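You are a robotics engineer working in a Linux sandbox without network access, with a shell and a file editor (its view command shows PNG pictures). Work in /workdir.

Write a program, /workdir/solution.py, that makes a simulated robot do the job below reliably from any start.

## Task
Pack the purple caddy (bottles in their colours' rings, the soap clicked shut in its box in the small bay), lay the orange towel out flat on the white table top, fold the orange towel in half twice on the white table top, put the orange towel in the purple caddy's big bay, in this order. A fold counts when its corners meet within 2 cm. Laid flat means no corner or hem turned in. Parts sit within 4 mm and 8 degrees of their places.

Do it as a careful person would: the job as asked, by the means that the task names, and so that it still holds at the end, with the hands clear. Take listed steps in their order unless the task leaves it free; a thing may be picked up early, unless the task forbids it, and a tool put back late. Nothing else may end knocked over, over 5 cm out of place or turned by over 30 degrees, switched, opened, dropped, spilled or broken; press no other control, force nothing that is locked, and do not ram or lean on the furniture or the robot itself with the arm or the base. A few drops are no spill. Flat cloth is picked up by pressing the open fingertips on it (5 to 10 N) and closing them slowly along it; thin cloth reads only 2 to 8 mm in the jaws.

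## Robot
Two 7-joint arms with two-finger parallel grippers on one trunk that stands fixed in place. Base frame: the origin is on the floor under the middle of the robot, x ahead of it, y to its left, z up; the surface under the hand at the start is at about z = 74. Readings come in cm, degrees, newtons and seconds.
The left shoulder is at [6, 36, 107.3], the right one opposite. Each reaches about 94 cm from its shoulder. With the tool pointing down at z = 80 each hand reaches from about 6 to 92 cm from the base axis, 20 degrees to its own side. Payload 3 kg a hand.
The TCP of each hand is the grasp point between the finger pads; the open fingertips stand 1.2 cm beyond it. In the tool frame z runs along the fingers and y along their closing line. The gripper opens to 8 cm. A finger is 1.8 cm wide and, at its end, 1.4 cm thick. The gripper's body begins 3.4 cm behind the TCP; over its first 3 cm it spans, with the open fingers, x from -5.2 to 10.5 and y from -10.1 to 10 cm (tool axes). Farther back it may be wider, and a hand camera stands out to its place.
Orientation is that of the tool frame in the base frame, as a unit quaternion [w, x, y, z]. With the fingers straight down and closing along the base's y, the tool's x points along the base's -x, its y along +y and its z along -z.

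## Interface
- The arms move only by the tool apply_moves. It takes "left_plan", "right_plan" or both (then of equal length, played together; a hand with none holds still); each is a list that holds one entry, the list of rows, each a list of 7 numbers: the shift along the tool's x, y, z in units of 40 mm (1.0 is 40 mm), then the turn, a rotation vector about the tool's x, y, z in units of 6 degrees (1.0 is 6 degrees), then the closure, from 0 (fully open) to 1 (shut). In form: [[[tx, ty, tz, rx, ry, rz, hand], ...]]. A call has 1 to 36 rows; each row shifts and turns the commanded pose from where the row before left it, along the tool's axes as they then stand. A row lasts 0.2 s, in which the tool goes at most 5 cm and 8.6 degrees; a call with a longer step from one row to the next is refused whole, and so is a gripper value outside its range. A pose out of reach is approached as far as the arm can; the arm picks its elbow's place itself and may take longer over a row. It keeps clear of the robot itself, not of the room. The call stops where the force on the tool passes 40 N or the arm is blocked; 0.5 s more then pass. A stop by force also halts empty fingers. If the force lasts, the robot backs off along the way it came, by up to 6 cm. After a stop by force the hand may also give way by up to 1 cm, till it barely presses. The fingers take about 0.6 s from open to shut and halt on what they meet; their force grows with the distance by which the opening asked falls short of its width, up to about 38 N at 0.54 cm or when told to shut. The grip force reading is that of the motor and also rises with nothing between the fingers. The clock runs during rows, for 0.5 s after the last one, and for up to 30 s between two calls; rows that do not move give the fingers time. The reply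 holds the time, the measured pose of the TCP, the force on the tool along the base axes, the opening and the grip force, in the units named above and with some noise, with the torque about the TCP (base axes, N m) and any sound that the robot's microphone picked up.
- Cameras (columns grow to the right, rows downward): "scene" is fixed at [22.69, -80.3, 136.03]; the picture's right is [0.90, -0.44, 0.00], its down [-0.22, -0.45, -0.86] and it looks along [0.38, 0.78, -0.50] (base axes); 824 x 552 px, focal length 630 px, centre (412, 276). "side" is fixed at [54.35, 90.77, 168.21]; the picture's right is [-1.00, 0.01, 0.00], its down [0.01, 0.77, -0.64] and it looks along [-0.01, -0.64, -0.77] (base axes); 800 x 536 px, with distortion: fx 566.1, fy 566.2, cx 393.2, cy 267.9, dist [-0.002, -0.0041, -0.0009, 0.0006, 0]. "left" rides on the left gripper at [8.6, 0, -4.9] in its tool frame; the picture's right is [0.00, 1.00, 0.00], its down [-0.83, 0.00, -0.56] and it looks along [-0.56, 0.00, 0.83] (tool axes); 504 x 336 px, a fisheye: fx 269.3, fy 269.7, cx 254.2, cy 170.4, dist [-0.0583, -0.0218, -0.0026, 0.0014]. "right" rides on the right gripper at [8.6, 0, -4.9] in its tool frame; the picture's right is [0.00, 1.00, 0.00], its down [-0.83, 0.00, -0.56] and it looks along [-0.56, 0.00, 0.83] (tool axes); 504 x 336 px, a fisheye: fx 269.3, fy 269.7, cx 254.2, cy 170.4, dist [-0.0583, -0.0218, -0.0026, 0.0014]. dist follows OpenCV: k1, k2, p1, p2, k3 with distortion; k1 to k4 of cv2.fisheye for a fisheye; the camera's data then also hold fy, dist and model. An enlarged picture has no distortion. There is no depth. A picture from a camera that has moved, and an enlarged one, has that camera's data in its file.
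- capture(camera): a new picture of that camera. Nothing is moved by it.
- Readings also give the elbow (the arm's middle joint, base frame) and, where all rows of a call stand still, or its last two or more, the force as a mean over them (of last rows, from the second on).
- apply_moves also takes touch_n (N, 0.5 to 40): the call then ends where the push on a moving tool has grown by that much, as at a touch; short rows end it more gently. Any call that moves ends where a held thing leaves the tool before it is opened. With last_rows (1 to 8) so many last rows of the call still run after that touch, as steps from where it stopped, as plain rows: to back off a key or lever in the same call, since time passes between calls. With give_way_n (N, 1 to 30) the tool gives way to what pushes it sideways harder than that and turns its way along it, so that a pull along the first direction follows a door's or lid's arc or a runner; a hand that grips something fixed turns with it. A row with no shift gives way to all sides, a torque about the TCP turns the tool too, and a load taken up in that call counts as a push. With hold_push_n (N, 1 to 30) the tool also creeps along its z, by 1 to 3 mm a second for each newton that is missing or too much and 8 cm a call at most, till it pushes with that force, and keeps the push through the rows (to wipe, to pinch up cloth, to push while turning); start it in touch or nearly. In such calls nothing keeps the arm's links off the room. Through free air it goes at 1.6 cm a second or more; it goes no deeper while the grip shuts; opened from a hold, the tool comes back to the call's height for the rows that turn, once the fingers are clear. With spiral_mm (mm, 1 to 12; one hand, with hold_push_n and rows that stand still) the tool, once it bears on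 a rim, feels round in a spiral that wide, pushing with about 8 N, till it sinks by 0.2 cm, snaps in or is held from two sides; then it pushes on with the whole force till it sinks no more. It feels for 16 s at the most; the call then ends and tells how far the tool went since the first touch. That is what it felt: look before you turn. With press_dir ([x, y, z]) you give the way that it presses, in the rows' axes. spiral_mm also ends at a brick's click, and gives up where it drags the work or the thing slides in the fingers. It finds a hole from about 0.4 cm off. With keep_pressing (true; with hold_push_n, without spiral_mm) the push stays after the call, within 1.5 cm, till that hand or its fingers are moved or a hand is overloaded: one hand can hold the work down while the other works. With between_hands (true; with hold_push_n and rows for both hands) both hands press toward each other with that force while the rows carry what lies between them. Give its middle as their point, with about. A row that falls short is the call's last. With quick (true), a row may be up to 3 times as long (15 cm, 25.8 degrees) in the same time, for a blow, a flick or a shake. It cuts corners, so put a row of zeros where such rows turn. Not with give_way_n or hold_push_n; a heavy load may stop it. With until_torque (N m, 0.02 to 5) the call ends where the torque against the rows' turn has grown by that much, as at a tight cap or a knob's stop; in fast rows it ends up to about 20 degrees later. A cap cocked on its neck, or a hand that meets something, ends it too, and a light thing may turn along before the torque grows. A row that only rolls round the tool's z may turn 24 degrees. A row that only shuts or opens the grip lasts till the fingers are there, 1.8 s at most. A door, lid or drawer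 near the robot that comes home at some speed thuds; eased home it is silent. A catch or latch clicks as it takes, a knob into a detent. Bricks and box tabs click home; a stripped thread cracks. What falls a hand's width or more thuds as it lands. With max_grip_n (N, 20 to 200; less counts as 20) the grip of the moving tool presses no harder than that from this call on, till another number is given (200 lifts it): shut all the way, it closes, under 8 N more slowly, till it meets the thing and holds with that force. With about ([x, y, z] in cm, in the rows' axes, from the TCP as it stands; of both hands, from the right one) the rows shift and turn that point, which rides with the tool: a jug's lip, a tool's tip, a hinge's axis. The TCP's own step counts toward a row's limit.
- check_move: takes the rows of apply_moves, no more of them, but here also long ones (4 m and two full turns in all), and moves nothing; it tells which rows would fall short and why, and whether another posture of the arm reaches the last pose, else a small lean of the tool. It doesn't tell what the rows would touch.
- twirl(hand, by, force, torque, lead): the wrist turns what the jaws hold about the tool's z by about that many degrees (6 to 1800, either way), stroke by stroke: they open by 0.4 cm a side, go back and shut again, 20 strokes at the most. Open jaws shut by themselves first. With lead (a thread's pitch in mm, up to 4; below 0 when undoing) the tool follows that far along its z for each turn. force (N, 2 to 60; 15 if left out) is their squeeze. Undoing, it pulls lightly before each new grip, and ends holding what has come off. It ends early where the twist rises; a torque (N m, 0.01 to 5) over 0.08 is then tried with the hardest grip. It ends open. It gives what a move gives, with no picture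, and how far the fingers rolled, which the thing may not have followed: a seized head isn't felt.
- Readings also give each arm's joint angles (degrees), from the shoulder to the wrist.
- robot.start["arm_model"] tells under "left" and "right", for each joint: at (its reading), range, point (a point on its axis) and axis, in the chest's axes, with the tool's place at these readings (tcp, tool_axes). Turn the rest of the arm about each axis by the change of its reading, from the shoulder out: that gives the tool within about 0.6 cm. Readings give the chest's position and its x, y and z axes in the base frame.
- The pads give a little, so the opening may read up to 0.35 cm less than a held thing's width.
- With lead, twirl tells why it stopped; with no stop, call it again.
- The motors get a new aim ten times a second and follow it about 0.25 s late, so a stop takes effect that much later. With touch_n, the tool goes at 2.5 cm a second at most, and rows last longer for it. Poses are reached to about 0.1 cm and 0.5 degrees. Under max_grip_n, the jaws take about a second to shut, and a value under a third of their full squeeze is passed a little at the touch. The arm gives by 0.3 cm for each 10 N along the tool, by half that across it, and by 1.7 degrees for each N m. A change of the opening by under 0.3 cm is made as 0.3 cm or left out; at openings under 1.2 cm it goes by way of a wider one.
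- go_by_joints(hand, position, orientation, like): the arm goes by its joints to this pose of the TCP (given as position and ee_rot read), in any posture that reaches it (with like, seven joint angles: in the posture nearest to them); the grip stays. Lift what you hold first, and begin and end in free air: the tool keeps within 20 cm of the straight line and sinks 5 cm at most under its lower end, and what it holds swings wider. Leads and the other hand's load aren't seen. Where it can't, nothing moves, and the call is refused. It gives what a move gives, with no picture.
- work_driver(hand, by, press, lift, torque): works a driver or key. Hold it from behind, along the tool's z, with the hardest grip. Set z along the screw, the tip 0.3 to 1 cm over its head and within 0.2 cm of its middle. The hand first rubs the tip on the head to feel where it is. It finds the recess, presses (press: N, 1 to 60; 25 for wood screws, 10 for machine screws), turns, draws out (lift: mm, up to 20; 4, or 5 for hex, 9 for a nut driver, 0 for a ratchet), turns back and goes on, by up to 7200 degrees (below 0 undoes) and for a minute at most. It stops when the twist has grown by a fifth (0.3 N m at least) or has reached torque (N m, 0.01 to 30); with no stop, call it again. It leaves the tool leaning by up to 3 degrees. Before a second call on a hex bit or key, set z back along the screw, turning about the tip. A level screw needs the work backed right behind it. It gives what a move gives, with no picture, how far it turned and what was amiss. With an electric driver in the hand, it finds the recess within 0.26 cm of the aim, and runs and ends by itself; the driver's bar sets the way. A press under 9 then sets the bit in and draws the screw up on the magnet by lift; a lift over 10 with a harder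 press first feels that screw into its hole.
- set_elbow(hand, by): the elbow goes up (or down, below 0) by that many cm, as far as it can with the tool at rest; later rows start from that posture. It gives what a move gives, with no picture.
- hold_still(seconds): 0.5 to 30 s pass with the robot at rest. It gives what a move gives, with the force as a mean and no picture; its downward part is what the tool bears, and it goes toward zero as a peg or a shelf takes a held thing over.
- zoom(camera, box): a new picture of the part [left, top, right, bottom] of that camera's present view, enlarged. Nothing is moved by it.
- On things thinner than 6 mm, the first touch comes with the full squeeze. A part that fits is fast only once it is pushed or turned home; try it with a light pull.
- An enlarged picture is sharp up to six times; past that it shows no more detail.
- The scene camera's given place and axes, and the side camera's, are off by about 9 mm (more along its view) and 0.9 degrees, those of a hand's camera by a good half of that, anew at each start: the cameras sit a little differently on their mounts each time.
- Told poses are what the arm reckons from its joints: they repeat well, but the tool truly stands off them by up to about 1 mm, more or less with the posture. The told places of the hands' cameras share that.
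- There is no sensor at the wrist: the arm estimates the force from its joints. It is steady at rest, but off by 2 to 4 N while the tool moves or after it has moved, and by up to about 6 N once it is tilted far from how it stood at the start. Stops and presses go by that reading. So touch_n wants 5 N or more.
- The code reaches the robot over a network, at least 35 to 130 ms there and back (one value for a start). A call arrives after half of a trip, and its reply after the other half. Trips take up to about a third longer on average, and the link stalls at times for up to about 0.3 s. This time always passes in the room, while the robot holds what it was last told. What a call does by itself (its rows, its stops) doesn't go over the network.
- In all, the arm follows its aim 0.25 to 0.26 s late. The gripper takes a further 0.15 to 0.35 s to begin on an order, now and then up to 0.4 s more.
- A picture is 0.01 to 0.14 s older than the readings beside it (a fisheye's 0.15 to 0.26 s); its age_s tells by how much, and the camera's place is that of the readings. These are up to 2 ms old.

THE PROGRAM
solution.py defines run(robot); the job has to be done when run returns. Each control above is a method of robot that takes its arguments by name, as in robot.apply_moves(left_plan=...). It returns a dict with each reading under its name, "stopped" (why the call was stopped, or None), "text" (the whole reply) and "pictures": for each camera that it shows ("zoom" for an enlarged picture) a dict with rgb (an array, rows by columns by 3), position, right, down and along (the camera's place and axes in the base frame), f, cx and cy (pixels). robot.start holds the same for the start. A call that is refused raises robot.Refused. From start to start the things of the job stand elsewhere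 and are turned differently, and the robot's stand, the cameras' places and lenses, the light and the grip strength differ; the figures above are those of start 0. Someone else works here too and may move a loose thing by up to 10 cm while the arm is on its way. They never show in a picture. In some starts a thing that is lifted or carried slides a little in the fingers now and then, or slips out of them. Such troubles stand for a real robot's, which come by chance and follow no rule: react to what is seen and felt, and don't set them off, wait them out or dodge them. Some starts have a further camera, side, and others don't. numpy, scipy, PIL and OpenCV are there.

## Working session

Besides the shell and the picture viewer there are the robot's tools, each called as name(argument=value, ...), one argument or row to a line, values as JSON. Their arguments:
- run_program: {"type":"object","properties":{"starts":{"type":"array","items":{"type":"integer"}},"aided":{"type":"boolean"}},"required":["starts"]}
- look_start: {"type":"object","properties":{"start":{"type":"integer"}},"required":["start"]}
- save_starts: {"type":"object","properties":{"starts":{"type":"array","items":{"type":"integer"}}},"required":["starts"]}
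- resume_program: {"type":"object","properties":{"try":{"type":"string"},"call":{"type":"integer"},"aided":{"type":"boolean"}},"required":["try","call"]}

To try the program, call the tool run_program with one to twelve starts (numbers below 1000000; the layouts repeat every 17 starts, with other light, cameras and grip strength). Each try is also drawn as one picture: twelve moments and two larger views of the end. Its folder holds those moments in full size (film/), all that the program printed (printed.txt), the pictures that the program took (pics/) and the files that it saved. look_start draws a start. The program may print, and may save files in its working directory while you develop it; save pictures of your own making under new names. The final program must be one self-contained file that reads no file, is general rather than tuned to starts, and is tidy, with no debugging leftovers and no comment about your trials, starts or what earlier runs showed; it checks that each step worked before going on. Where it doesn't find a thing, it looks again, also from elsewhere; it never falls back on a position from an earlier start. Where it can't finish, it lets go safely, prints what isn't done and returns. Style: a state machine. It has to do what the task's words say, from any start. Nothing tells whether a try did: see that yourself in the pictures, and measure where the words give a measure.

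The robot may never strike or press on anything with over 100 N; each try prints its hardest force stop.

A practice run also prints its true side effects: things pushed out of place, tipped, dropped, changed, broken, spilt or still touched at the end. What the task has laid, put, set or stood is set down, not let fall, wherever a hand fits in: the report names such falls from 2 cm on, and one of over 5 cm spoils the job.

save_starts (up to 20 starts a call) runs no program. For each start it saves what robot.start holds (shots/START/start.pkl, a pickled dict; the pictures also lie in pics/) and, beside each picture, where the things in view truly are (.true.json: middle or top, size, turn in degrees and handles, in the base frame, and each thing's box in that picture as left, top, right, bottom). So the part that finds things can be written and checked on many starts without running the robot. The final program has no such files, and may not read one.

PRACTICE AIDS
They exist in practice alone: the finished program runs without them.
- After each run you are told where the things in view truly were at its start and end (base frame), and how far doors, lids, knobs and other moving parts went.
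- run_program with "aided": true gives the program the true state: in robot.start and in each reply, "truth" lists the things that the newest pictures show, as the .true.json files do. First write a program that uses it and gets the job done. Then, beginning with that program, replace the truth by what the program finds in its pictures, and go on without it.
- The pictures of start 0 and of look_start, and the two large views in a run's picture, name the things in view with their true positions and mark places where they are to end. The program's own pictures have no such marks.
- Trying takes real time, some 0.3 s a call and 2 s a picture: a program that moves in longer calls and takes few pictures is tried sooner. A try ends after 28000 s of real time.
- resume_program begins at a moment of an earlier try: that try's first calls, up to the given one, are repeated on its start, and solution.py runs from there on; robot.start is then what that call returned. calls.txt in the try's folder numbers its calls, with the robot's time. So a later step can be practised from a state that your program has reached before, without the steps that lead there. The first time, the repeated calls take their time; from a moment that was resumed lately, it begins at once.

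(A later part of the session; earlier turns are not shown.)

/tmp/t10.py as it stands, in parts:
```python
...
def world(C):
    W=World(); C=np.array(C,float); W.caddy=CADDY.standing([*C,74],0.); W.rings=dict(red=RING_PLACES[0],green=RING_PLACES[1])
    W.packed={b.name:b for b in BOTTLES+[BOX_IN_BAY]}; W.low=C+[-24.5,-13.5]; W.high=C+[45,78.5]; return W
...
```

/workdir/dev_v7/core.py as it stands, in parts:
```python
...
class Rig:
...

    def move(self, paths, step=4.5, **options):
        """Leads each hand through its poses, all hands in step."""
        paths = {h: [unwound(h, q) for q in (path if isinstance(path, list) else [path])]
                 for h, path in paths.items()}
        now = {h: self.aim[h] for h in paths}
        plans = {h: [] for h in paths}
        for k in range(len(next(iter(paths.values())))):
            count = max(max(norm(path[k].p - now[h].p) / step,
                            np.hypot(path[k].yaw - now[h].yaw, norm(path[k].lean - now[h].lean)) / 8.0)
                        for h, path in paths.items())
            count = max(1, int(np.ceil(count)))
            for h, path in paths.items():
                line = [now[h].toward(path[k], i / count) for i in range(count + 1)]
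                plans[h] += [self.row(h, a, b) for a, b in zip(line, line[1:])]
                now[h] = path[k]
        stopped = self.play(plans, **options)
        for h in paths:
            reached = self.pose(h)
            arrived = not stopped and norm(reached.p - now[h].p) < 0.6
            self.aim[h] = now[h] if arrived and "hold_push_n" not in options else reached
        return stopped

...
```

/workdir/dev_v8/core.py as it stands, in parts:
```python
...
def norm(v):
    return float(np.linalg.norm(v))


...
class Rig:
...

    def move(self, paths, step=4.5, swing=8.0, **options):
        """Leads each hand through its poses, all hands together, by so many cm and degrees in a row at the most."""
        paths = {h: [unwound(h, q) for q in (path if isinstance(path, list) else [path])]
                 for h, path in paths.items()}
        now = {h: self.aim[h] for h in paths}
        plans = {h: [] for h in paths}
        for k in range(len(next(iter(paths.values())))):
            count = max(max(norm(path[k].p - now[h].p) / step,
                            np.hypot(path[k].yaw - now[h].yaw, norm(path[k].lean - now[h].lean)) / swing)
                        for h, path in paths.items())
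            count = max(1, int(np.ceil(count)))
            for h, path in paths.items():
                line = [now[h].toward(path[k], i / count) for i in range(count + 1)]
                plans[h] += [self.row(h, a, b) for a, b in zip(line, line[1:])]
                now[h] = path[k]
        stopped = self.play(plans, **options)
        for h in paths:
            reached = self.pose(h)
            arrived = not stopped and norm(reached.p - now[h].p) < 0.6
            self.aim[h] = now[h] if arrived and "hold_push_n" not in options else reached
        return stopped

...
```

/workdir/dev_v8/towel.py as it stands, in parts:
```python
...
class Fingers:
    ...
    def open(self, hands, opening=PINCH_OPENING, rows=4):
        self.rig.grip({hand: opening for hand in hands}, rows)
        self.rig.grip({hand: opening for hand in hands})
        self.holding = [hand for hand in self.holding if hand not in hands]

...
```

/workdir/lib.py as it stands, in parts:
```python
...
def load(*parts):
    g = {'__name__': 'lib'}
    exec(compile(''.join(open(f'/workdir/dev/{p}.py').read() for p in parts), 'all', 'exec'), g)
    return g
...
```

```bash
cd /workdir; cat dev/job.py; cat dev/x_cap.py dev/x_setup.py dev/x_soap.py dev/x_soap2.py; cat /tmp/dry.py | head -80; nproc
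```

```text
# -------------------------------------------------------- the state machine

class State(Enum):
    """Each state has its method in Job, which does the step, checks it and returns the next state."""
    LOOK_ROUND = auto()
    PACK_BOTTLE = auto()
    PACK_SOAP = auto()
    PUT_LID_ON = auto()
    CLICK_LID = auto()
    PACK_BOX = auto()
    CHECK_CADDY = auto()
    REVIEW_TABLE = auto()
    JUDGE_TOWEL = auto()
    RETRIEVE = auto()
    UNFOLD = auto()
    SPREAD = auto()
    SMOOTH = auto()
    FOLD = auto()
    STOW = auto()
    CHECK_BAY = auto()
    REGAIN_TOWEL = auto()
    GIVE_UP = auto()
    LET_GO = auto()
    END = auto()


MOST_SETBACKS, MOST_STEPS, MOST_REFOLDS = 20, 140, 3
BOX_TOLERANCES = (0.28, 0.35, 0.45)          # for the first setting down of the soap box, the second, and later ones


class Job:
    def __init__(self, robot):
        self.rig, self.world = Rig(robot), World()
        self.hands = Hands(self.rig, self.world)
        self.survey = Survey(self.rig, self.world, self.hands)
        self.packing = Packing(self.rig, self.world, self.hands)
        self.fingers = Fingers(self.rig, self.world, self.hands)
        self.spreading = Spreading(self.rig, self.world, self.fingers)
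        self.folding = Folding(self.rig, self.world, self.fingers)
        self.surveyed = self.clicked = self.packed = self.flat = self.stowed = False
        self.box_tries = self.smoothings = self.folds = self.refolds = self.misses = 0
        self.cloth = None             # the towel as it was last judged

    def run(self, state=State.LOOK_ROUND):
        steps = setbacks = 0
        while state is not State.END:
            if (steps > MOST_STEPS or setbacks > MOST_SETBACKS) and state is not State.LET_GO:
                state = State.GIVE_UP
            steps += 1
            log('STATE', state.name, self.rig.state['time_s'])  # DBG
            try:
                state = getattr(self, state.name.lower())()
            except Exception as setback:        # whatever it was, the hands must not be left as they are
                print(f"{state.name}: {setback}")
                st(self.rig, 'SETBACK ' + repr(setback))  # DBG
                if not isinstance(setback, Setback): log('SETBACK', __import__('traceback').format_exc())  # DBG
                setbacks += 1
                state = self.after_setback(state)
        self.report()

    def after_setback(self, state):
        if state in (State.GIVE_UP, State.LET_GO):
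            return State.LET_GO if state is State.GIVE_UP else State.END
        if not self.packed:
            return State.REVIEW_TABLE if self.surveyed else State.LOOK_ROUND
        return State.REGAIN_TOWEL

    def look_round(self):
        self.survey.first_look()
        self.surveyed = True
        return self.next_to_pack()

    def next_to_pack(self):
        loose = self.world.loose
        steps = ((State.PACK_BOTTLE, any(bottle.name in loose for bottle in BOTTLES)), (State.PACK_SOAP, SOAP.name in loose),
                 (State.PUT_LID_ON, LID.name in loose), (State.CLICK_LID, not self.clicked), (State.PACK_BOX, BOX.name in loose))
        return next((state for state, due in steps if due), State.CHECK_CADDY)

    def pack_bottle(self):
        self.packing.bottle(next(bottle for bottle in BOTTLES if bottle.name in self.world.loose))
        return self.next_to_pack()

    def pack_soap(self):
        self.packing.soap()
        return self.next_to_pack()

    def put_lid_on(self):
        self.packing.lid()
        return self.next_to_pack()

    def click_lid(self):
        self.packing.click()
        self.clicked = True
        return self.next_to_pack()

    def pack_box(self):
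        self.packing.box()
        self.box_tries += 1
        return State.CHECK_CADDY

    def check_caddy(self):
        tolerance = BOX_TOLERANCES[min(self.box_tries, len(BOX_TOLERANCES)) - 1]
        self.packing.check(self.survey.inspect_caddy(), tolerance)
        if self.world.loose:
            return self.next_to_pack()
        self.packed, self.world.towel = True, []
        log('PACKED')  # DBG
        _pickle.dump((self.rig.mounts, self.world.low, self.world.high, self.world.caddy.p, self.world.caddy.yaw, self.world.rings), open('world.pkl', 'wb'))  # DBG
        return State.JUDGE_TOWEL

    def review_table(self):
        for hand in HANDS:
            self.hands.let_go(hand)
        self.survey.review()
        return self.next_to_pack()

    def judge_towel(self):
        """Looks at how the towel lies, which is the check of the step before, and goes on from there."""
        cloth = self.cloth = self.fingers.overview(CLOTH_Z + 0.5 * self.folds)
        on_table = not self.folding.on_caddy(cloth)
        if on_table and self.folds == 2 and cloth.lies_as(TOWEL_WIDTH / 2, TOWEL_LENGTH / 2, [1.5, 3.5], [1.8, 1.6], 2.5):
            return State.STOW
        if on_table and self.folds == 1 and cloth.lies_as(TOWEL_WIDTH / 2, TOWEL_LENGTH, [1.5, 2.0], [0.4, 1.8], 2.5):
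            return State.FOLD
        if on_table and self.folds and cloth.share < 0.35:
            return State.UNFOLD
        self.folds = 0
        self.flat = (self.smoothings > 0 and cloth.share > 0.95
                     and cloth.lies_as(TOWEL_WIDTH, TOWEL_LENGTH, [1.2, 1.2], [2.0, 2.0], 1.3))
        if self.flat:
            return State.FOLD
        if cloth.share > 0.75 and cloth.lies_as(TOWEL_WIDTH, TOWEL_LENGTH, [8.0, 8.0], [3.0, 3.0], 3.0) and self.smoothings < 3:
            return State.SMOOTH
        self.smoothings = 0
        return State.SPREAD if on_table else State.RETRIEVE

    def retrieve(self):
        self.folding.retrieve()
        return State.JUDGE_TOWEL

    def unfold(self):
        self.folds = self.smoothings = 0
        self.flat = False
        self.spreading.undo(self.cloth.sheet(), self.folding.short)
        return State.SPREAD

    def spread(self):
        if self.fingers.holding:
            self.spreading.step()
        else:
            self.spreading.begin(self.cloth)
        self.misses = 0
        return State.SPREAD if self.fingers.holding else State.JUDGE_TOWEL

    def smooth(self):
        self.smoothings += 1
        self.spreading.smooth(self.cloth.sheet())
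        return State.JUDGE_TOWEL

    def fold(self):
        if self.folds:
            self.folding.second(self.cloth)
        else:
            self.folding.first(self.cloth.sheet())
        self.folds += 1
        return State.JUDGE_TOWEL

    def stow(self):
        self.folding.stow(self.cloth.sheet(), ALL_FAST if self.refolds < MOST_REFOLDS else EMPTY)
        return State.CHECK_BAY

    def check_bay(self):
        self.folding.check_stowed()
        self.stowed = True
        return State.END

    def regain_towel(self):
        """The spreading gets a second go with any grip that is left; a towel that was being folded or carried is set down.
        The second fold of a towel that was lifted in vain no longer counts."""
        fingers, lifted = self.fingers, bool(self.fingers.holding) and self.folds == 2
        self.misses += 1
        if lifted:
            self.folds, self.refolds = 1, self.refolds + 1
        fingers.forget_lost()
        if fingers.holding and lifted:
            self.folding.lay_back()
        elif fingers.holding and self.flat:
            fingers.release(list(fingers.holding))
        elif fingers.holding and self.misses > 1:
            self.spreading.abandon()
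        return State.SPREAD if fingers.holding else State.JUDGE_TOWEL

    def give_up(self):
        if self.packed:
            self.fingers.forget_lost()
        if self.fingers.holding:
            self.fingers.set_down()
        for hand in HANDS:
            self.hands.let_go(hand)
        return State.END

    def let_go(self):
        """What could not be brought to a better place is set down where the hands are."""
        full = self.fingers.holding + list(self.hands.loads)
        if full:
            self.fingers.release(full)
        return State.END

    def report(self):
        steps = {"packing the caddy": self.packed, "laying the towel flat": self.flat,
                 "folding it twice": self.folds == 2, "putting it in the big bay": self.stowed}
        undone = [step for step, done in steps.items() if not done]
        print("Not done: " + ", ".join(undone) + "." if undone else "The job is done.")


def run(robot):
    Job(robot).run()

_spread = Job.spread
def _capped(self):
    if _time.time() - _T0 > 3300: return State.GIVE_UP
    return _spread(self)
Job.spread = _capped

def setup(robot, folder):
    job = Job(robot); rig, world = job.rig, job.world
    rig.mounts, world.low, world.high, p, yaw, world.rings = _pickle.load(open(f'/workdir/runs/{folder}/world.pkl', 'rb'))
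    world.caddy = CADDY.standing(p, yaw); world.loose = {}; world.towel = []
    job.surveyed = job.clicked = job.packed = True
    job.fingers.holding = [h for h in HANDS if rig.opening[h] == 0.0]
    return job

import json as _json
def corners_of(rig, cam='scene'):
    return np.array(truth(rig, cam)['orange towel']['own_corners'])
_Z = [0]
def peek(rig, p, tag, size=16.0):
    v = View(rig.robot.start['pictures']['scene'] if 'scene' in rig.robot.start['pictures'] else rig.robot.capture(camera='scene')['pictures']['scene'])
    px, _ = v.project(np.array(p)); r = size * v.focal[0] / norm(v.p - p)
    z = rig.robot.zoom(camera='scene', box=[int(px[0] - r), int(px[1] - r * .7), int(px[0] + r), int(px[1] + r * .7)])
    _Z[0] += 1
    cv2.imwrite('z%02d.png' % _Z[0], z['pictures']['zoom']['rgb'][..., ::-1])
    t = [t for t in z['truth'] if t['name'] == 'orange towel'][0]['own_corners']
    log(tag, rig.pose('left').p, t)

def variant():
    todo = _json.load(open('/workdir/variants.json'))
    _json.dump(todo[1:], open('/workdir/variants.json', 'w'))
    log('VARIANT', todo[0])
    return todo[0]


def soap_now(rig, tag):
    t = truth(rig); 
    if 'soap box' not in t or 'soap bar' not in t: log('SOAP', tag, 'unseen', list(t)); return
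    b, s = t['soap box'], t['soap bar']
    d = np.array(s['centre']) - b['centre']
    log('SOAP', tag, rig.state['time_s'], turn_z(-b['yaw']) @ d, 'box', b['centre'], b['yaw'], b.get('tilt'))
def traced(cls, name):
    f = getattr(cls, name)
    def g(self, *a, **k):
        r = f(self, *a, **k); soap_now(self.rig, name); return r
    setattr(cls, name, g)
for n in ('grasp', 'carry', 'lower', 'release'): traced(Hands, n)
for n in ('click',): traced(Packing, n)
def run(robot):
    V = variant()
    job = setup(robot, V['world']); rig, world = job.rig, job.world
    job.fingers.holding = []; job.packed = job.clicked = False
    t = truth(rig)
    for thing in BOTTLES: world.packed[thing.name] = thing
    world.loose[BOX.name] = replace(BOX, cap=SOAP_IN_BOX).standing(at(t['soap box']['centre'], TABLE_Z), t['soap box']['yaw'])
    world.loose[LID.name] = LID.standing(at(t['soap box lid']['centre'], TABLE_Z), t['soap box lid']['yaw'])
    job.survey.find_towel([View(robot.capture(camera='scene')['pictures']['scene'])])
    soap_now(rig, 'start')
    job.packing.lid(); job.packing.click(); job.packing.box()
_go = Rig.go
def _chunks(self, paths, step=4.5, **o):
    p = paths.get('right')
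    if 'swing' in o and isinstance(p, list) and len(p) > 20:
        for k in range(0, len(p), 3):
            _go(self, {'right': p[k:k + 3]}, step, **o)
            a, r = p[k:k + 3][-1], self.pose('right')
            log('   aim', a.p, a.yaw, 'err', r.p - a.p, r.yaw - unwound('right', a).yaw, r.lean - a.lean, 'margin', reach_margin('right', a), np.round(self.joints('right')))
            soap_now(self, 'chunk')
    else: _go(self, paths, step, **o)
Rig.go = _chunks
import pickle, os, sys, numpy as np
os.chdir('/tmp'); sys.path.insert(0,'/workdir')
import solution as S
from scipy.spatial.transform import Rotation as Ro
class Fake:
    class Refused(Exception): pass
    def __init__(s):
        s.start=pickle.load(open('/workdir/shots/200/start.pkl','rb')); s.st={k:v for k,v in s.start.items()}; s.rows=0; s.w=0.4
    def apply_moves(s, **k):
        for h in S.HANDS:
            for r in k.get(h+'_plan',[[]])[0]:
                w,x,y,z=s.st[h+'_ee_rot']; R=Ro.from_quat([x,y,z,w])
                assert np.linalg.norm(r[:3])*4<=5.001 and np.linalg.norm(r[3:6])*6<=8.6, r
                s.st[h+'_position']=list(np.array(s.st[h+'_position'])+R.apply(np.array(r[:3])*4))
                x,y,z,w=(R*Ro.from_rotvec(np.array(r[3:6])*6,degrees=True)).as_quat(); s.st[h+'_ee_rot']=[w,x,y,z]
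                s.st[h+'_gripper_width']=max(8*(1-r[6]),s.w); s.rows+=1
            if h+'_plan' in k: print(h,len(k[h+'_plan'][0]),np.round(s.st[h+'_position'],1),round(s.st[h+'_gripper_width'],2))
        s.st['stopped']=None; s.st['text']=''; return dict(s.st)
    def hold_still(s,**k): return dict(s.st)
    def go_by_joints(s,**k): return dict(s.st)
r=Fake(); job=S.Job(r); w=job.world
job.rig.mounts,w.low,w.high,p,yaw,w.rings=pickle.load(open('/workdir/runs/126_start111/world.pkl','rb'))
w.caddy=S.CADDY.standing(p,yaw); w.loose={}; w.towel=[]; job.packed=job.flat=True; job.folds=2
site=job.fingers.site; print(site)
c=site+np.array([[2,-22],[15.5,-22],[15.5,1],[2,1]],float)
class C: 
    def sheet(s): return S.Sheet(c)
job.cloth=C(); job.folding.sight_end=lambda h,g,*a:g; job.folding.check_hanging=lambda h:None
r.w=1.155
try: job.stow()
except S.Setback as e: print('SETBACK',e)
print(job.regain_towel(), job.folds, job.refolds, job.fingers.holding)
r.w=0.4
print(job.unfold(), job.fingers.holding, job.spreading.clean)
job.fingers.holding=[]; job.rig.opening['right']=8.; r.w=1.25; job.folds=2
print(job.stow())
2
```

```bash
cd /workdir; python3 - <<'E'
import re
s=open('dev/core.py').read()
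s=s.replace('''    def move(self, paths, step=4.5, swing=8.0, **options):
        """Leads each hand through its poses, all hands together, by so many cm and degrees in a row at the most."""''','''    def move(self, paths, step=4.5, **options):
        """Leads each hand through its poses, all hands together, by so many cm in a row at the most."""''').replace('norm(path[k].lean - now[h].lean)) / swing)','norm(path[k].lean - now[h].lean)) / 8.0)')
open('dev/core.py','w').write(s)
E
cp dev_v7/hands.py dev/hands.py; diff dev/core.py dev_v7/core.py; ls runs | tail -20; cat runs/131*/log.txt | cut -c1-260 | tail -50; python3 - <<'E'
import pickle
s=pickle.load(open('/workdir/shots/200/start.pkl','rb'))
print(s['arm_model']['right'])
E
```

```text
196d195
<         if reply.get('stopped') and 'was asked' not in reply['stopped']: st(self, 'STOP ' + reply['stopped'] + ' IN ' + ' '.join(f.name for f in __import__('traceback').extract_stack()[-7:-1]))  # DBG
216c215
<         """Leads each hand through its poses, all hands together, by so many cm in a row at the most."""
---
>         """Leads each hand through its poses, all hands in step."""
127_start121
127_start122
127_start123
127_start125
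127_start126
128_start1000
128_start1001
128_start1002
128_start1003
128_start1004
128_start1005
128_start1006
128_start1007
128_start1008
128_start1009
128_start1010
128_start1011
129_start1001
130_start1001
131_start1001
[  31]    carry 5 height 0.0
[  33] SOAP carry 217.3 [-0.14, 0.17, 1.1] box [51.2, 28.7, 75.8] -12.0 0
[  41] hooked, high -0.04 228.0 l [52.34, 29.56, 79.36] F[-0.3, -1.0, 1.2] w5.62 J[-21, 22, 24, 141, -27, 20, 15]  stopped in row 4 (left hand): the force on the tool changed by as much as was asked; the c
[  44] SOAP release 230.3 [-0.12, 0.08, 1.1] box [52.3, 29.6, 75.8] -12.0 0
[  45]    follow soap box whole 1.0 misfit 0.06 moved [-0.06, 0.1, 0.0]
[  48] pressed 236.4 l [52.35, 29.52, 80.87] F[-0.4, 0.1, 3.5] w0.97 J[-22, 20, 26, 142, -24, 22, 13] heard: snap stopped in row 13 (left hand): the force on the tool changed by as much as was asked; the 
[  49] SOAP click 237.3 [-0.12, 0.08, 1.1] box [52.4, 29.6, 75.8] -12.0 0
[  51] take soap box left score 5.37 [52.28, 29.64, 78.5] -12.44 [0.0, 0.0] -> [53.52, 12.45, 78.5] -90.0 [0.0, 0.0]
[  55]    follow soap box whole 1.0 misfit 0.03 moved [0.03, -0.04, 0.0]
[  55]    error soap box before the grip [-0.09, 0.0, 0.0] yaw -0.8 true tilt 0 at [52.4, 29.6, 75.8]
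[  58] gripped 249.6 l [52.33, 29.63, 78.49] F[-0.5, -0.7, 0.2] w5.66 J[-20, 24, 23, 141, -29, 19, 16] heard: snap None
[  58] SOAP grasp 249.6 [-0.12, 0.08, 1.1] box [52.4, 29.7, 75.8] -12.0 0
[  58]    carry 15 height 1.77
[  67] SOAP carry 259.2 [-0.2, 0.0, 1.1] box [53.5, 12.4, 77.6] -89.0 0
[  70] lowered 263.0 l [53.47, 12.39, 78.49] F[0.4, -1.5, 0.7] w5.66 J[-15, 36, 38, 127, -44, 31, -33] heard: snap stopped in row 8 (left hand): the force on the tool changed by as much as was asked; the c
[  71] SOAP lower 263.0 [-0.1, 0.1, 1.1] box [53.5, 12.4, 75.8] -89.0 0
[  73] SOAP release 265.2 [-0.1, 0.1, 1.1] box [53.5, 12.4, 75.8] -89.0 0
[  73] take soap box right score 1.71 [53.47, 12.39, 78.49] 90.32 [-0.16, -0.0] -> [31.62, -33.8, 79.0] -90.25 [0.0, 0.0]
[  81]    follow soap box whole 1.0 misfit 0.08 moved [-0.11, -0.09, 0.0]
[  81]    error soap box before the grip [-0.15, -0.1, -0.01] yaw -0.87 true tilt 0 at [53.5, 12.4, 75.8]
[  85] gripped 287.9 r [53.33, 12.26, 78.57] F[-0.4, 1.4, -1.8] w5.66 J[13, 54, 38, 93, -42, 48, -21] heard: snap None
[  86] SOAP grasp 287.9 [-0.1, 0.1, 1.1] box [53.3, 12.4, 75.8] -90.0 0
[  86]    carry 32 height 7.55
[  89]    aim [51.34, 12.4, 86.11] 83.69 err [0.03, 0.02, -0.05] 0.15 [-0.0, -0.01] margin 10.59 [11.0, 44.0, 42.0, 99.0, -36.0, 51.0, -16.0]
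[  90] SOAP chunk 291.3 [-0.21, 0.08, 1.1] box [51.4, 12.5, 83.3] -96.0 0
[  92]    aim [45.52, 11.84, 86.11] 64.36 err [0.04, 0.02, -0.12] 0.22 [0.02, 0.12] margin 8.81 [12.0, 37.0, 42.0, 110.0, -34.0, 46.0, 7.0]
[  93] SOAP chunk 293.8 [-0.13, 0.05, 1.1] box [45.6, 12.0, 83.2] -115.0 0
[  95]    aim [39.52, 8.33, 86.11] 45.04 err [-0.03, 0.01, -0.07] -0.01 [0.13, 0.14] margin 7.58 [11.0, 27.0, 41.0, 125.0, -29.0, 37.0, 28.0]
[  96] SOAP chunk 296.4 [-0.21, 0.07, 1.1] box [39.6, 8.4, 83.3] -135.0 0
[  99]    aim [34.25, 2.45, 86.11] 25.71 err [-0.05, -0.04, -0.13] 0.06 [-0.07, -0.06] margin 7.18 [8.0, 14.0, 43.0, 141.0, -20.0, 29.0, 42.0]
[ 100] SOAP chunk 299.4 [-0.18, 0.09, 1.1] box [34.3, 2.5, 83.2] -154.0 0
[ 102]    aim [33.52, -3.55, 86.11] 6.38 err [-0.02, -0.0, -0.13] -0.07 [0.11, 0.19] margin 6.57 [5.0, 6.0, 44.0, 152.0, -9.0, 24.0, 50.0]
[ 103] SOAP chunk 301.9 [-0.19, 0.12, 1.1] box [33.6, -3.5, 83.2] -173.0 0
[ 105]    aim [33.52, -9.55, 86.11] -12.94 err [-0.04, -0.04, -0.09] 0.09 [0.09, -0.06] margin 5.11 [3.0, -3.0, 42.0, 160.0, 5.0, 22.0, 54.0]
[ 106] SOAP chunk 304.3 [-0.22, 0.05, 1.1] box [33.6, -9.6, 83.3] 167.0 0
[ 110]    aim [33.52, -15.55, 86.11] -32.27 err [0.01, 0.05, -0.16] 0.0 [0.12, 0.16] margin 3.81 [2.0, -9.0, 38.0, 166.0, 16.0, 21.0, 58.0]
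[ 111] SOAP chunk 306.7 [-0.14, 0.03, 1.1] box [33.6, -15.6, 83.2] 148.0 0
[ 113]    aim [33.53, -21.55, 86.11] -51.6 err [-0.05, -0.0, -0.18] -0.1 [0.13, -0.1] margin 2.75 [-2.0, -14.0, 37.0, 172.0, 24.0, 21.0, 64.0]
[ 114] SOAP chunk 309.1 [-0.08, 0.06, 1.1] box [33.6, -21.7, 83.2] 128.0 0
[ 116]    aim [34.8, -27.55, 86.11] -70.93 err [-0.08, 0.08, -0.17] 0.14 [-0.06, -0.12] margin 2.39 [-10.0, -16.0, 34.0, 173.0, 24.0, 22.0, 71.0]
[ 117] SOAP chunk 311.6 [-0.19, 0.07, 1.1] box [34.8, -27.6, 83.2] 109.0 0
[ 119]    aim [32.58, -32.65, 86.11] -87.03 err [-0.1, -0.03, -0.22] -0.21 [0.16, -0.0] margin 1.31 [-47.0, -48.0, 78.0, 174.0, 73.0, 49.0, 49.0]
[ 120] SOAP chunk 313.8 [-0.29, 0.12, 1.1] box [32.5, -32.7, 83.1] 93.0 0
[ 121]    aim [31.62, -33.8, 86.11] -90.25 err [0.31, 0.42, -0.17] 1.23 [0.24, -0.08] margin 0.97 [-51.0, -81.0, 90.0, 174.0, 88.0, 81.0, 45.0]
[ 122] SOAP chunk 314.8 [-0.4, 0.01, 1.1] box [31.9, -33.5, 83.2] 91.0 0
[ 123] SOAP carry 314.8 [-0.4, 0.01, 1.1] box [31.9, -33.5, 83.2] 91.0 0
[ 129] lowered 322.3 r [31.83, -33.71, 79.06] F[-0.2, 0.0, -0.5] w5.66 J[-57, -79, 107, 171, 105, 76, 42] heard: snap stopped in row 26 (right hand): the force on the tool changed by as much as was asked; the
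[ 130] SOAP lower 322.3 [-0.5, -0.0, 1.1] box [31.8, -33.8, 76.3] 90.0 0
[ 130]    stays high by 0.06
[ 133] SOAP release 325.4 [-0.5, -0.0, 1.1] box [31.8, -33.8, 76.3] 90.0 0
{'at': [6.85, -1.45, 4.61, 123.03, 0.15, 58.41, 11.36], 'range': [[-164.0, 164.0], [-99.0, 99.0], [-164.0, 164.0], [6.0, 174.0], [-164.0, 164.0], [-33.0, 179.0], [-209.0, 119.0]], 'point': [[6.0, -36.0, 0.0], [6.0, -36.0, 0.0], [5.21, -36.1, 31.59], [13.29, -34.46, 31.8], [49.59, -27.12, 18.71], [49.59, -27.12, 18.71], [58.22, -25.38, 8.01]], 'axis': [[0.0, 0.0, 1.0], [-0.1193, 0.9929, 0.0], [-0.0251, -0.003, 0.9997], [-0.1987, 0.9801, -0.002], [0.835, 0.1682, -0.5238], [-0.1974, 0.9803, 0.0002], [0.0, 0.0002, -1.0]], 'slides': [False, False, False, False, False, False, False], 'tcp': [58.22, -25.38, -1.99], 'tool_axes': [[-1.0, -0.0004, 0.0], [-0.0004, 1.0, 0.0002], [0.0, 0.0002, -1.0]]}
```

```bash
cd /workdir; for s in 1000 1001 1002 1005 1006 1007; do echo == $s; grep -n "take soap box\|take soap \|take lid" runs/128_start$s/log.txt | cut -c1-200; done; cat runs/128_start1001/calls.txt | sed -n 100,135p | cut -c1-150
```

```text
== 1000
34:[ 111] take soap left score 5.33 [66.59, 24.34, 77.25] -31.92 [0.0, 0.0] -> [44.42, 39.3, 78.45] 14.78 [0.0, 0.0]
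46:[ 131] take lid left score 5.3 [55.56, 29.65, 76.2] -14.63 [0.0, 0.0] -> [44.24, 39.25, 79.4] 15.13 [0.0, 0.0]
57:[ 163] take soap box left score 3.64 [44.79, 40.68, 78.5] 16.17 [0.0, 0.0] -> [36.65, -23.47, 79.0] -90.07 [0.0, 0.0]
== 1001
36:[ 117] take soap left score 5.36 [66.97, 23.39, 77.25] -18.37 [0.0, 0.0] -> [51.23, 28.7, 78.45] -12.34 [0.0, 0.0]
48:[ 141] take lid left score 5.36 [57.56, 16.22, 76.2] -97.06 [0.0, 0.0] -> [51.14, 28.7, 79.4] -12.78 [0.0, 0.0]
59:[ 173] take soap box left score 5.37 [52.11, 29.74, 78.5] -12.91 [0.0, 0.0] -> [53.52, 12.45, 78.5] -90.0 [0.0, 0.0]
64:[ 186] take soap box right score 1.71 [53.53, 12.42, 78.54] 90.32 [-0.08, -0.24] -> [31.62, -33.8, 79.0] -90.25 [0.0, 0.0]
== 1002
42:[ 133] take soap left score 5.3 [67.04, 22.02, 77.25] -102.13 [0.0, 0.0] -> [52.82, 22.06, 78.45] 4.95 [0.0, 0.0]
54:[ 160] take lid left score 5.31 [41.18, 21.3, 76.2] -60.34 [0.0, 0.0] -> [52.74, 22.12, 79.4] 4.98 [0.0, 0.0]
65:[ 189] take soap box right score 3.9 [51.89, 21.11, 78.5] 185.0 [0.0, 0.0] -> [36.64, -28.95, 79.0] -90.02 [0.0, 0.0]
== 1005
34:[ 113] take soap left score 5.28 [73.11, 25.48, 77.25] -132.98 [0.0, 0.0] -> [51.48, 34.73, 78.45] -11.99 [0.0, 0.0]
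46:[ 140] take lid left score 5.36 [62.85, 23.63, 76.2] -95.26 [0.0, 0.0] -> [51.32, 34.86, 79.4] -12.04 [0.0, 0.0]
57:[ 172] take soap box left score 2.59 [50.19, 33.96, 78.5] -11.45 [9.8, -1.99] -> [36.5, -28.64, 79.0] -90.03 [-0.0, -10.0]
== 1006
34:[ 111] take soap left score 5.41 [58.52, 8.62, 77.25] -71.93 [0.0, 0.0] -> [73.39, 23.13, 78.45] -35.21 [0.0, 0.0]
46:[ 140] take lid left score -1.1 [85.92, 10.76, 76.2] -148.65 [34.16, 20.81] -> [57.26, 1.47, 76.2] -90.0 [0.0, 40.0]
51:[ 165] take lid left score 5.4 [57.16, 1.49, 76.12] -89.95 [0.1, 0.1] -> [73.29, 23.13, 79.4] -34.68 [0.0, 0.0]
62:[ 192] take soap box left score 5.41 [71.82, 22.77, 78.5] -34.63 [0.0, 0.0] -> [57.26, 1.47, 78.5] -90.0 [0.0, 0.0]
67:[ 206] take soap box right score 5.05 [57.32, 1.43, 78.49] 90.0 [-0.16, 0.0] -> [56.54, -38.8, 79.0] -89.92 [0.0, 0.0]
== 1007
34:[ 109] take soap left score 5.31 [49.6, 17.99, 77.25] -132.71 [0.0, 0.0] -> [52.89, 30.34, 78.45] -2.76 [0.0, 0.0]
46:[ 136] take lid left score 5.3 [69.71, 23.03, 76.2] 6.51 [0.0, 0.0] -> [52.85, 30.36, 79.4] -2.74 [0.0, 0.0]
57:[ 162] take soap box left score 3.37 [51.82, 29.29, 78.5] -2.97 [9.99, -0.52] -> [41.44, -33.79, 79.0] -90.03 [-0.0, -10.0]
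100 189.4 s apply_moves
101 193.0 s apply_moves
102 193.7 s apply_moves
103 194.9 s apply_moves
104 196.0 s apply_moves
105 197.1 s hold_still
106 197.1 s capture
107 202.3 s apply_moves
108 203.4 s hold_still
109 203.4 s capture
110 204.9 s apply_moves
111 206.7 s apply_moves
112 208.3 s apply_moves
113 212.7 s apply_moves
114 213.8 s hold_still
115 213.8 s capture
116 215.5 s apply_moves
117 216.5 s apply_moves
118 217.2 s apply_moves
119 218.0 s apply_moves
120 224.7 s apply_moves
121 225.9 s apply_moves
122 226.9 s apply_moves
123 228.1 s apply_moves
124 229.1 s hold_still
125 229.2 s capture
126 230.9 s apply_moves
127 234.0 s apply_moves
128 234.9 s apply_moves
129 241.1 s apply_moves
130 242.2 s hold_still
131 242.2 s capture
132 243.6 s apply_moves
133 245.5 s apply_moves
134 246.2 s apply_moves
135 247.9 s apply_moves
```

```bash
cd /workdir; ls runs/128_start1001 | head -80 | tr '\n' ' '; ls runs/128_start1001/pics | head -20 | tr '\n' ' '; cat runs/128_start1001/printed.txt; python3 - <<'E'
import os,re
for d in sorted(os.listdir('runs')):
    m=re.match(r'(\d+)_start(\d+)$',d)
    if m and int(m[2])%17 in (10,15) and os.path.exists(f'runs/{d}/world.pkl'): print(d,int(m[2])%17)
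E
```

```text
calls.txt film film.png hang29.png log.txt pics printed.txt solution.py t01_over.png t02_over.png t03_close.png t04_close.png t05_close.png t06_over.png t07_close.png t08_over.png t09_close.png t10_over.png t11_over.png t12_close.png t13_close.png t14_close.png t15_close.png t16_over.png t17_over.png t18_close.png t19_close.png t20_close.png t21_close.png t22_over.png t23_over.png t24_close.png t25_close.png t26_close.png t27_over.png t28_over.png t29_close.png t30_over.png world.pkl 000_left.json 000_left.png 000_right.json 000_right.png 000_scene.json 000_scene.png 000_side.json 000_side.png 003_right.json 003_right.png 007_right.json 007_right.png 009_left.json 009_left.png 013_left.json 013_left.png 017_left.json 017_left.png 024_right.json 024_right.png The job is done.
039_start10 10
039_start15 15
040_start10 10
040_start15 15
041_start10 10
041_start15 15
060_start61 10
071_start66 15
112_start78 10
112_start83 15
118_start95 10
126_start100 15
126_start112 10
127_start112 10
127_start117 15
128_start1001 15
```

```bash
cd /workdir; cat fq.py; cat stw.py; ls -d runs/126* runs/127* | tr '\n' ' '; python3 fq.py 126 $(ls -d runs/126* | sed 's/.*start//') 2>&1 | cut -c1-220 | tail -40; python3 stw.py 127 2>&1 | cut -c1-220 | tail -40
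```

```text
import sys,re,numpy as np,itertools
def spread(c): 
    c=np.array(c); return max(np.linalg.norm(a[:2]-b[:2]) for a,b in itertools.combinations(c,2)), max(np.linalg.norm(a-b) for a,b in itertools.combinations(c,2))
for s in sys.argv[2:]:
    print('==',s); state=None; seen=False
    for l in open(f'runs/{sys.argv[1]}_start{s}/log.txt'):
        l=l[7:].strip()
        if l.startswith('STATE'):
            if l.split()[1]!='JUDGE_TOWEL': state=l.split()[1]
            seen=False
        if state in('FOLD','STOW') and l.startswith('pinched'): print('   ',state,'jaws',re.findall(r' w(\S+)',l),end='')
        if state=='FOLD' and l.startswith('cloth') and not seen and 'TRUE' in l:
            m=re.search(r'share (\S+).*sides (\[.*?\]).*TRUE \[.*?(\[\[.*\]\])\]',l)
            if not m: print(l); continue
            seen=True; c=np.array(eval(m[3]))
            if float(m[1])>0.38:
                o=c[np.argsort(c[:,1])]; r,lf=o[:2],o[2:]
                d=[p[np.argmax(p[:,2])]-p[np.argmin(p[:,2])] for p in (lf,r)]
                print(' strip',m[2],'top-bottom L',np.round(d[0],1),'%.1f'%np.linalg.norm(d[0]),'R',np.round(d[1],1),'%.1f'%np.linalg.norm(d[1]))
            else:
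                o=c[np.argsort(c[:,2])]
                print(' packet',m[2],'%.2f %.2f'%spread(c),np.round(o[1:]-o[0],1).tolist())
        if l.startswith('TRUE stowed'):
            c=np.array(eval(re.search(r'(\[\[.*\]\])',l)[1])); o=c[np.argsort(c[:,2])]
            print(' stowed %.2f %.2f'%spread(c),np.round(o[1:]-o[0],1).tolist())
        if l.startswith('stowed'): print(' ',l[l.index(']]')+2:],end='')
import sys,glob,re,numpy as np
sp=lambda c:max(np.linalg.norm(a[:2]-b[:2]) for a in c for b in c)
for r in sys.argv[1:]:
  for d in sorted(glob.glob(f'runs/{r}_start*')):
    try: L=open(d+'/log.txt').read().splitlines()
    except Exception: continue
    b=None; w=[]
    def out(res):
        o=b[np.argsort(b[:,2])]
        print(d[5:], 'Db %.2f'%(tcp[1]-o[0,1]+1.32), 'y',np.round(o[1:,1]-o[0,1],1).tolist(),'x',np.round(o[1:,0]-o[0,0],1).tolist(),'ax %.1f'%(tcp[0]-o[0,0]),'w',w,'%.1f ->'%sp(b),res)
    for l in L:
        l=l[7:].strip()
        if l.startswith('NOW before'): b=np.array(eval(re.search(r'(\[\[.*\]\])',l)[1])); w=[]; tcp=None
        if b is not None and sp(b)<6:
            if l.startswith('pinched') and ' r [' in l: tcp=np.array(eval(re.search(r' r (\[.*?\])',l)[1])); w=[float(re.search(r' w(\S+)',l)[1])]
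            if l.startswith('over the bay') and tcp is not None: w.append(float(re.search(r' w(\S+)',l)[1]))
            if l.startswith('TRUE stowed') and tcp is not None:
                c=np.array(eval(re.search(r'(\[\[.*\]\])',l)[1])); o=c[np.argsort(b[:,2])]
                out('%.1f %s'%(sp(c),np.round(o[1:,:2]-o[0,:2],1).tolist())); b=None
            elif 'SETBACK' in l and tcp is not None: out(l[:110]); b=None
runs/126_start100 runs/126_start106 runs/126_start107 runs/126_start108 runs/126_start109 runs/126_start110 runs/126_start111 runs/126_start112 runs/126_start113 runs/126_start114 runs/126_start115 runs/126_start116 runs/127_start107 runs/127_start111 runs/127_start112 runs/127_start117 runs/127_start118 runs/127_start119 runs/127_start120 runs/127_start121 runs/127_start122 runs/127_start123 runs/127_start125 runs/127_start126     FOLD jaws ['0.62', '0.47'] strip [13.6, 45.8, 13.83, 45.42] top-bottom L [-0.8 -0.8  0.5] 1.2 R [-0.4 -0.5  0.7] 0.9
    FOLD jaws ['0.87'] packet [13.78, 22.81, 13.64, 23.2] 1.20 1.99 [[-0.3, -0.6, 0.6], [-0.2, -0.3, 1.3], [0.5, 0.3, 1.9]]
    STOW jaws ['1.4']   [22.2, 14.43] 0.23 stowed 1.39 2.60 [[0.6, -0.4, 0.2], [1.1, 0.3, 0.6], [1.3, 0.5, 2.2]]
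== 107
== 108
    FOLD jaws ['1.3', '1.26'] strip [13.4, 45.81, 13.59, 45.59] top-bottom L [-0.2 -0.6  1. ] 1.2 R [-0.1  0.2  1.2] 1.2
    FOLD jaws ['0.88'] packet [13.59, 21.6, 14.2, 21.88] 2.00 2.90 [[-0.3, 0.2, 0.7], [0.1, 1.0, 1.3], [-0.1, 2.0, 2.1]]
    STOW jaws ['1.36']   [21.39, 15.88] 0.24 stowed 3.11 3.46 [[-2.5, 0.8, 1.1], [0.6, 0.6, 2.0], [0.3, 0.1, 3.0]]
== 109
    FOLD jaws ['1.12', '1.22'] strip [13.4, 45.86, 13.57, 45.81] top-bottom L [-0.4 -0.4  1.2] 1.3 R [-0.6 -0.2  1.2] 1.4
    FOLD jaws ['1.69'] packet [14.04, 23.21, 13.69, 23.13] 1.41 2.53 [[-0.7, -0.3, 0.5], [-1.0, -0.1, 1.1], [-1.0, 1.0, 2.1]]
    STOW jaws ['1.25']   [20.2, 13.77] 0.25 stowed 3.30 3.91 [[0.8, -1.1, 0.8], [1.0, -2.3, 0.9], [0.1, -3.3, 2.1]]
== 110
    FOLD jaws ['0.6', '1.2'] strip [13.6, 45.41, 13.59, 45.18] top-bottom L [-0.1 -1.   1.6] 1.9 R [-0.3 -0.2  1. ] 1.1
    FOLD jaws ['0.84'] packet [14.21, 23.4, 14.0, 23.2] 1.03 1.99 [[-0.4, -0.2, 0.6], [-0.8, -0.1, 1.1], [-0.9, 0.5, 1.7]]
    STOW jaws ['1.32']   [19.6, 15.0] 0.24 stowed 1.17 1.77 [[0.9, 0.1, 0.6], [0.3, -0.3, 1.1], [-0.1, -0.5, 1.7]]
== 111
    FOLD jaws ['1.17', '1.27'] strip [13.42, 45.6, 13.61, 45.41] top-bottom L [-0.2 -0.8  1.3] 1.5 R [0.  0.  1.2] 1.2
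    FOLD jaws ['0.92'] packet [14.21, 23.41, 14.0, 23.2] 0.95 2.30 [[-0.1, 0.0, 0.6], [-0.3, 0.2, 1.1], [-0.3, 0.9, 2.1]]
    STOW jaws ['1.24']   [20.4, 14.0] 0.25 stowed 2.98 3.30 [[-1.4, 1.6, 0.3], [-1.5, 0.2, 0.4], [0.5, -0.7, 1.7]]
== 112
    FOLD jaws ['0.53', '1.23'] strip [13.6, 45.39, 13.59, 45.4] top-bottom L [-0.2 -0.7  1.4] 1.6 R [ 0.1 -0.1  1.2] 1.2
    FOLD jaws ['0.84'] packet [14.25, 23.38, 13.73, 23.21] 1.10 2.44 [[-0.1, -0.1, 0.6], [-0.8, -0.3, 1.1], [-0.7, 0.8, 2.2]]
    STOW jaws ['1.29']   [20.2, 14.99] 0.24 stowed 3.45 3.50 [[-3.0, 0.8, 0.2], [0.0, -0.9, 0.4], [-0.6, -1.1, 1.9]]
== 113
    FOLD jaws ['1.25', '1.36'] strip [13.44, 45.8, 13.6, 46.6] top-bottom L [-0.5 -1.   1.2] 1.6 R [ 0.2 -0.1  1.3] 1.3
    FOLD jaws ['0.94'] packet [14.2, 23.4, 14.0, 23.4] 1.25 2.40 [[0.0, -0.1, 0.7], [-0.5, 0.2, 1.2], [-0.6, 1.0, 2.1]]
    STOW jaws ['1.44']   [20.0, 15.19] 0.24 stowed 1.26 1.99 [[1.2, 0.4, 0.4], [1.0, -0.1, 0.9], [0.7, -0.5, 1.8]]
== 114
    FOLD jaws ['1.02', '1.12'] strip [13.43, 46.6, 13.43, 45.61] top-bottom L [-0.2 -0.8  1.2] 1.5 R [-0.1 -0.3  1.3] 1.3
    FOLD jaws ['0.85'] packet [14.0, 23.0, 14.01, 23.2] 0.85 2.41 [[-0.2, -0.3, 0.6], [-0.4, -0.1, 1.2], [-0.5, 0.5, 2.3]]
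    STOW jaws ['1.38']   [19.95, 14.92] 0.24 stowed 1.35 2.26 [[1.2, 0.1, 0.5], [0.5, -0.2, 1.1], [0.2, -0.8, 2.1]]
== 115
    FOLD jaws ['0.52', '1.19'] strip [13.75, 45.6, 13.78, 45.23] top-bottom L [-1.  -1.   0.2] 1.4 R [-0.1  0.3  1.2] 1.2
    FOLD jaws ['1.67'] packet [13.6, 22.81, 13.8, 23.21] 1.39 2.29 [[-0.3, 0.2, 0.7], [-0.2, 0.5, 1.4], [0.9, 0.9, 1.9]]
    STOW jaws ['1.46']   [21.59, 15.18] 0.24 stowed 1.10 1.89 [[1.1, -0.1, 0.3], [0.8, 0.2, 1.1], [0.8, 0.6, 1.6]]
== 116
    FOLD jaws ['1.17', '1.27'] strip [13.58, 46.77, 13.62, 46.77] top-bottom L [-0.6 -0.6  1. ] 1.3 R [-0.1  0.1  1.5] 1.5
    FOLD jaws ['0.87'] packet [13.8, 21.83, 14.07, 22.3] 1.50 2.42 [[-0.3, 0.1, 0.7], [-0.3, 0.4, 1.2], [0.0, 1.5, 1.9]]
    STOW jaws ['1.38']   [20.99, 14.96] 0.23 stowed 1.39 2.20 [[0.8, 0.1, 0.2], [1.2, 0.0, 0.6], [1.2, 0.7, 1.7]]
```

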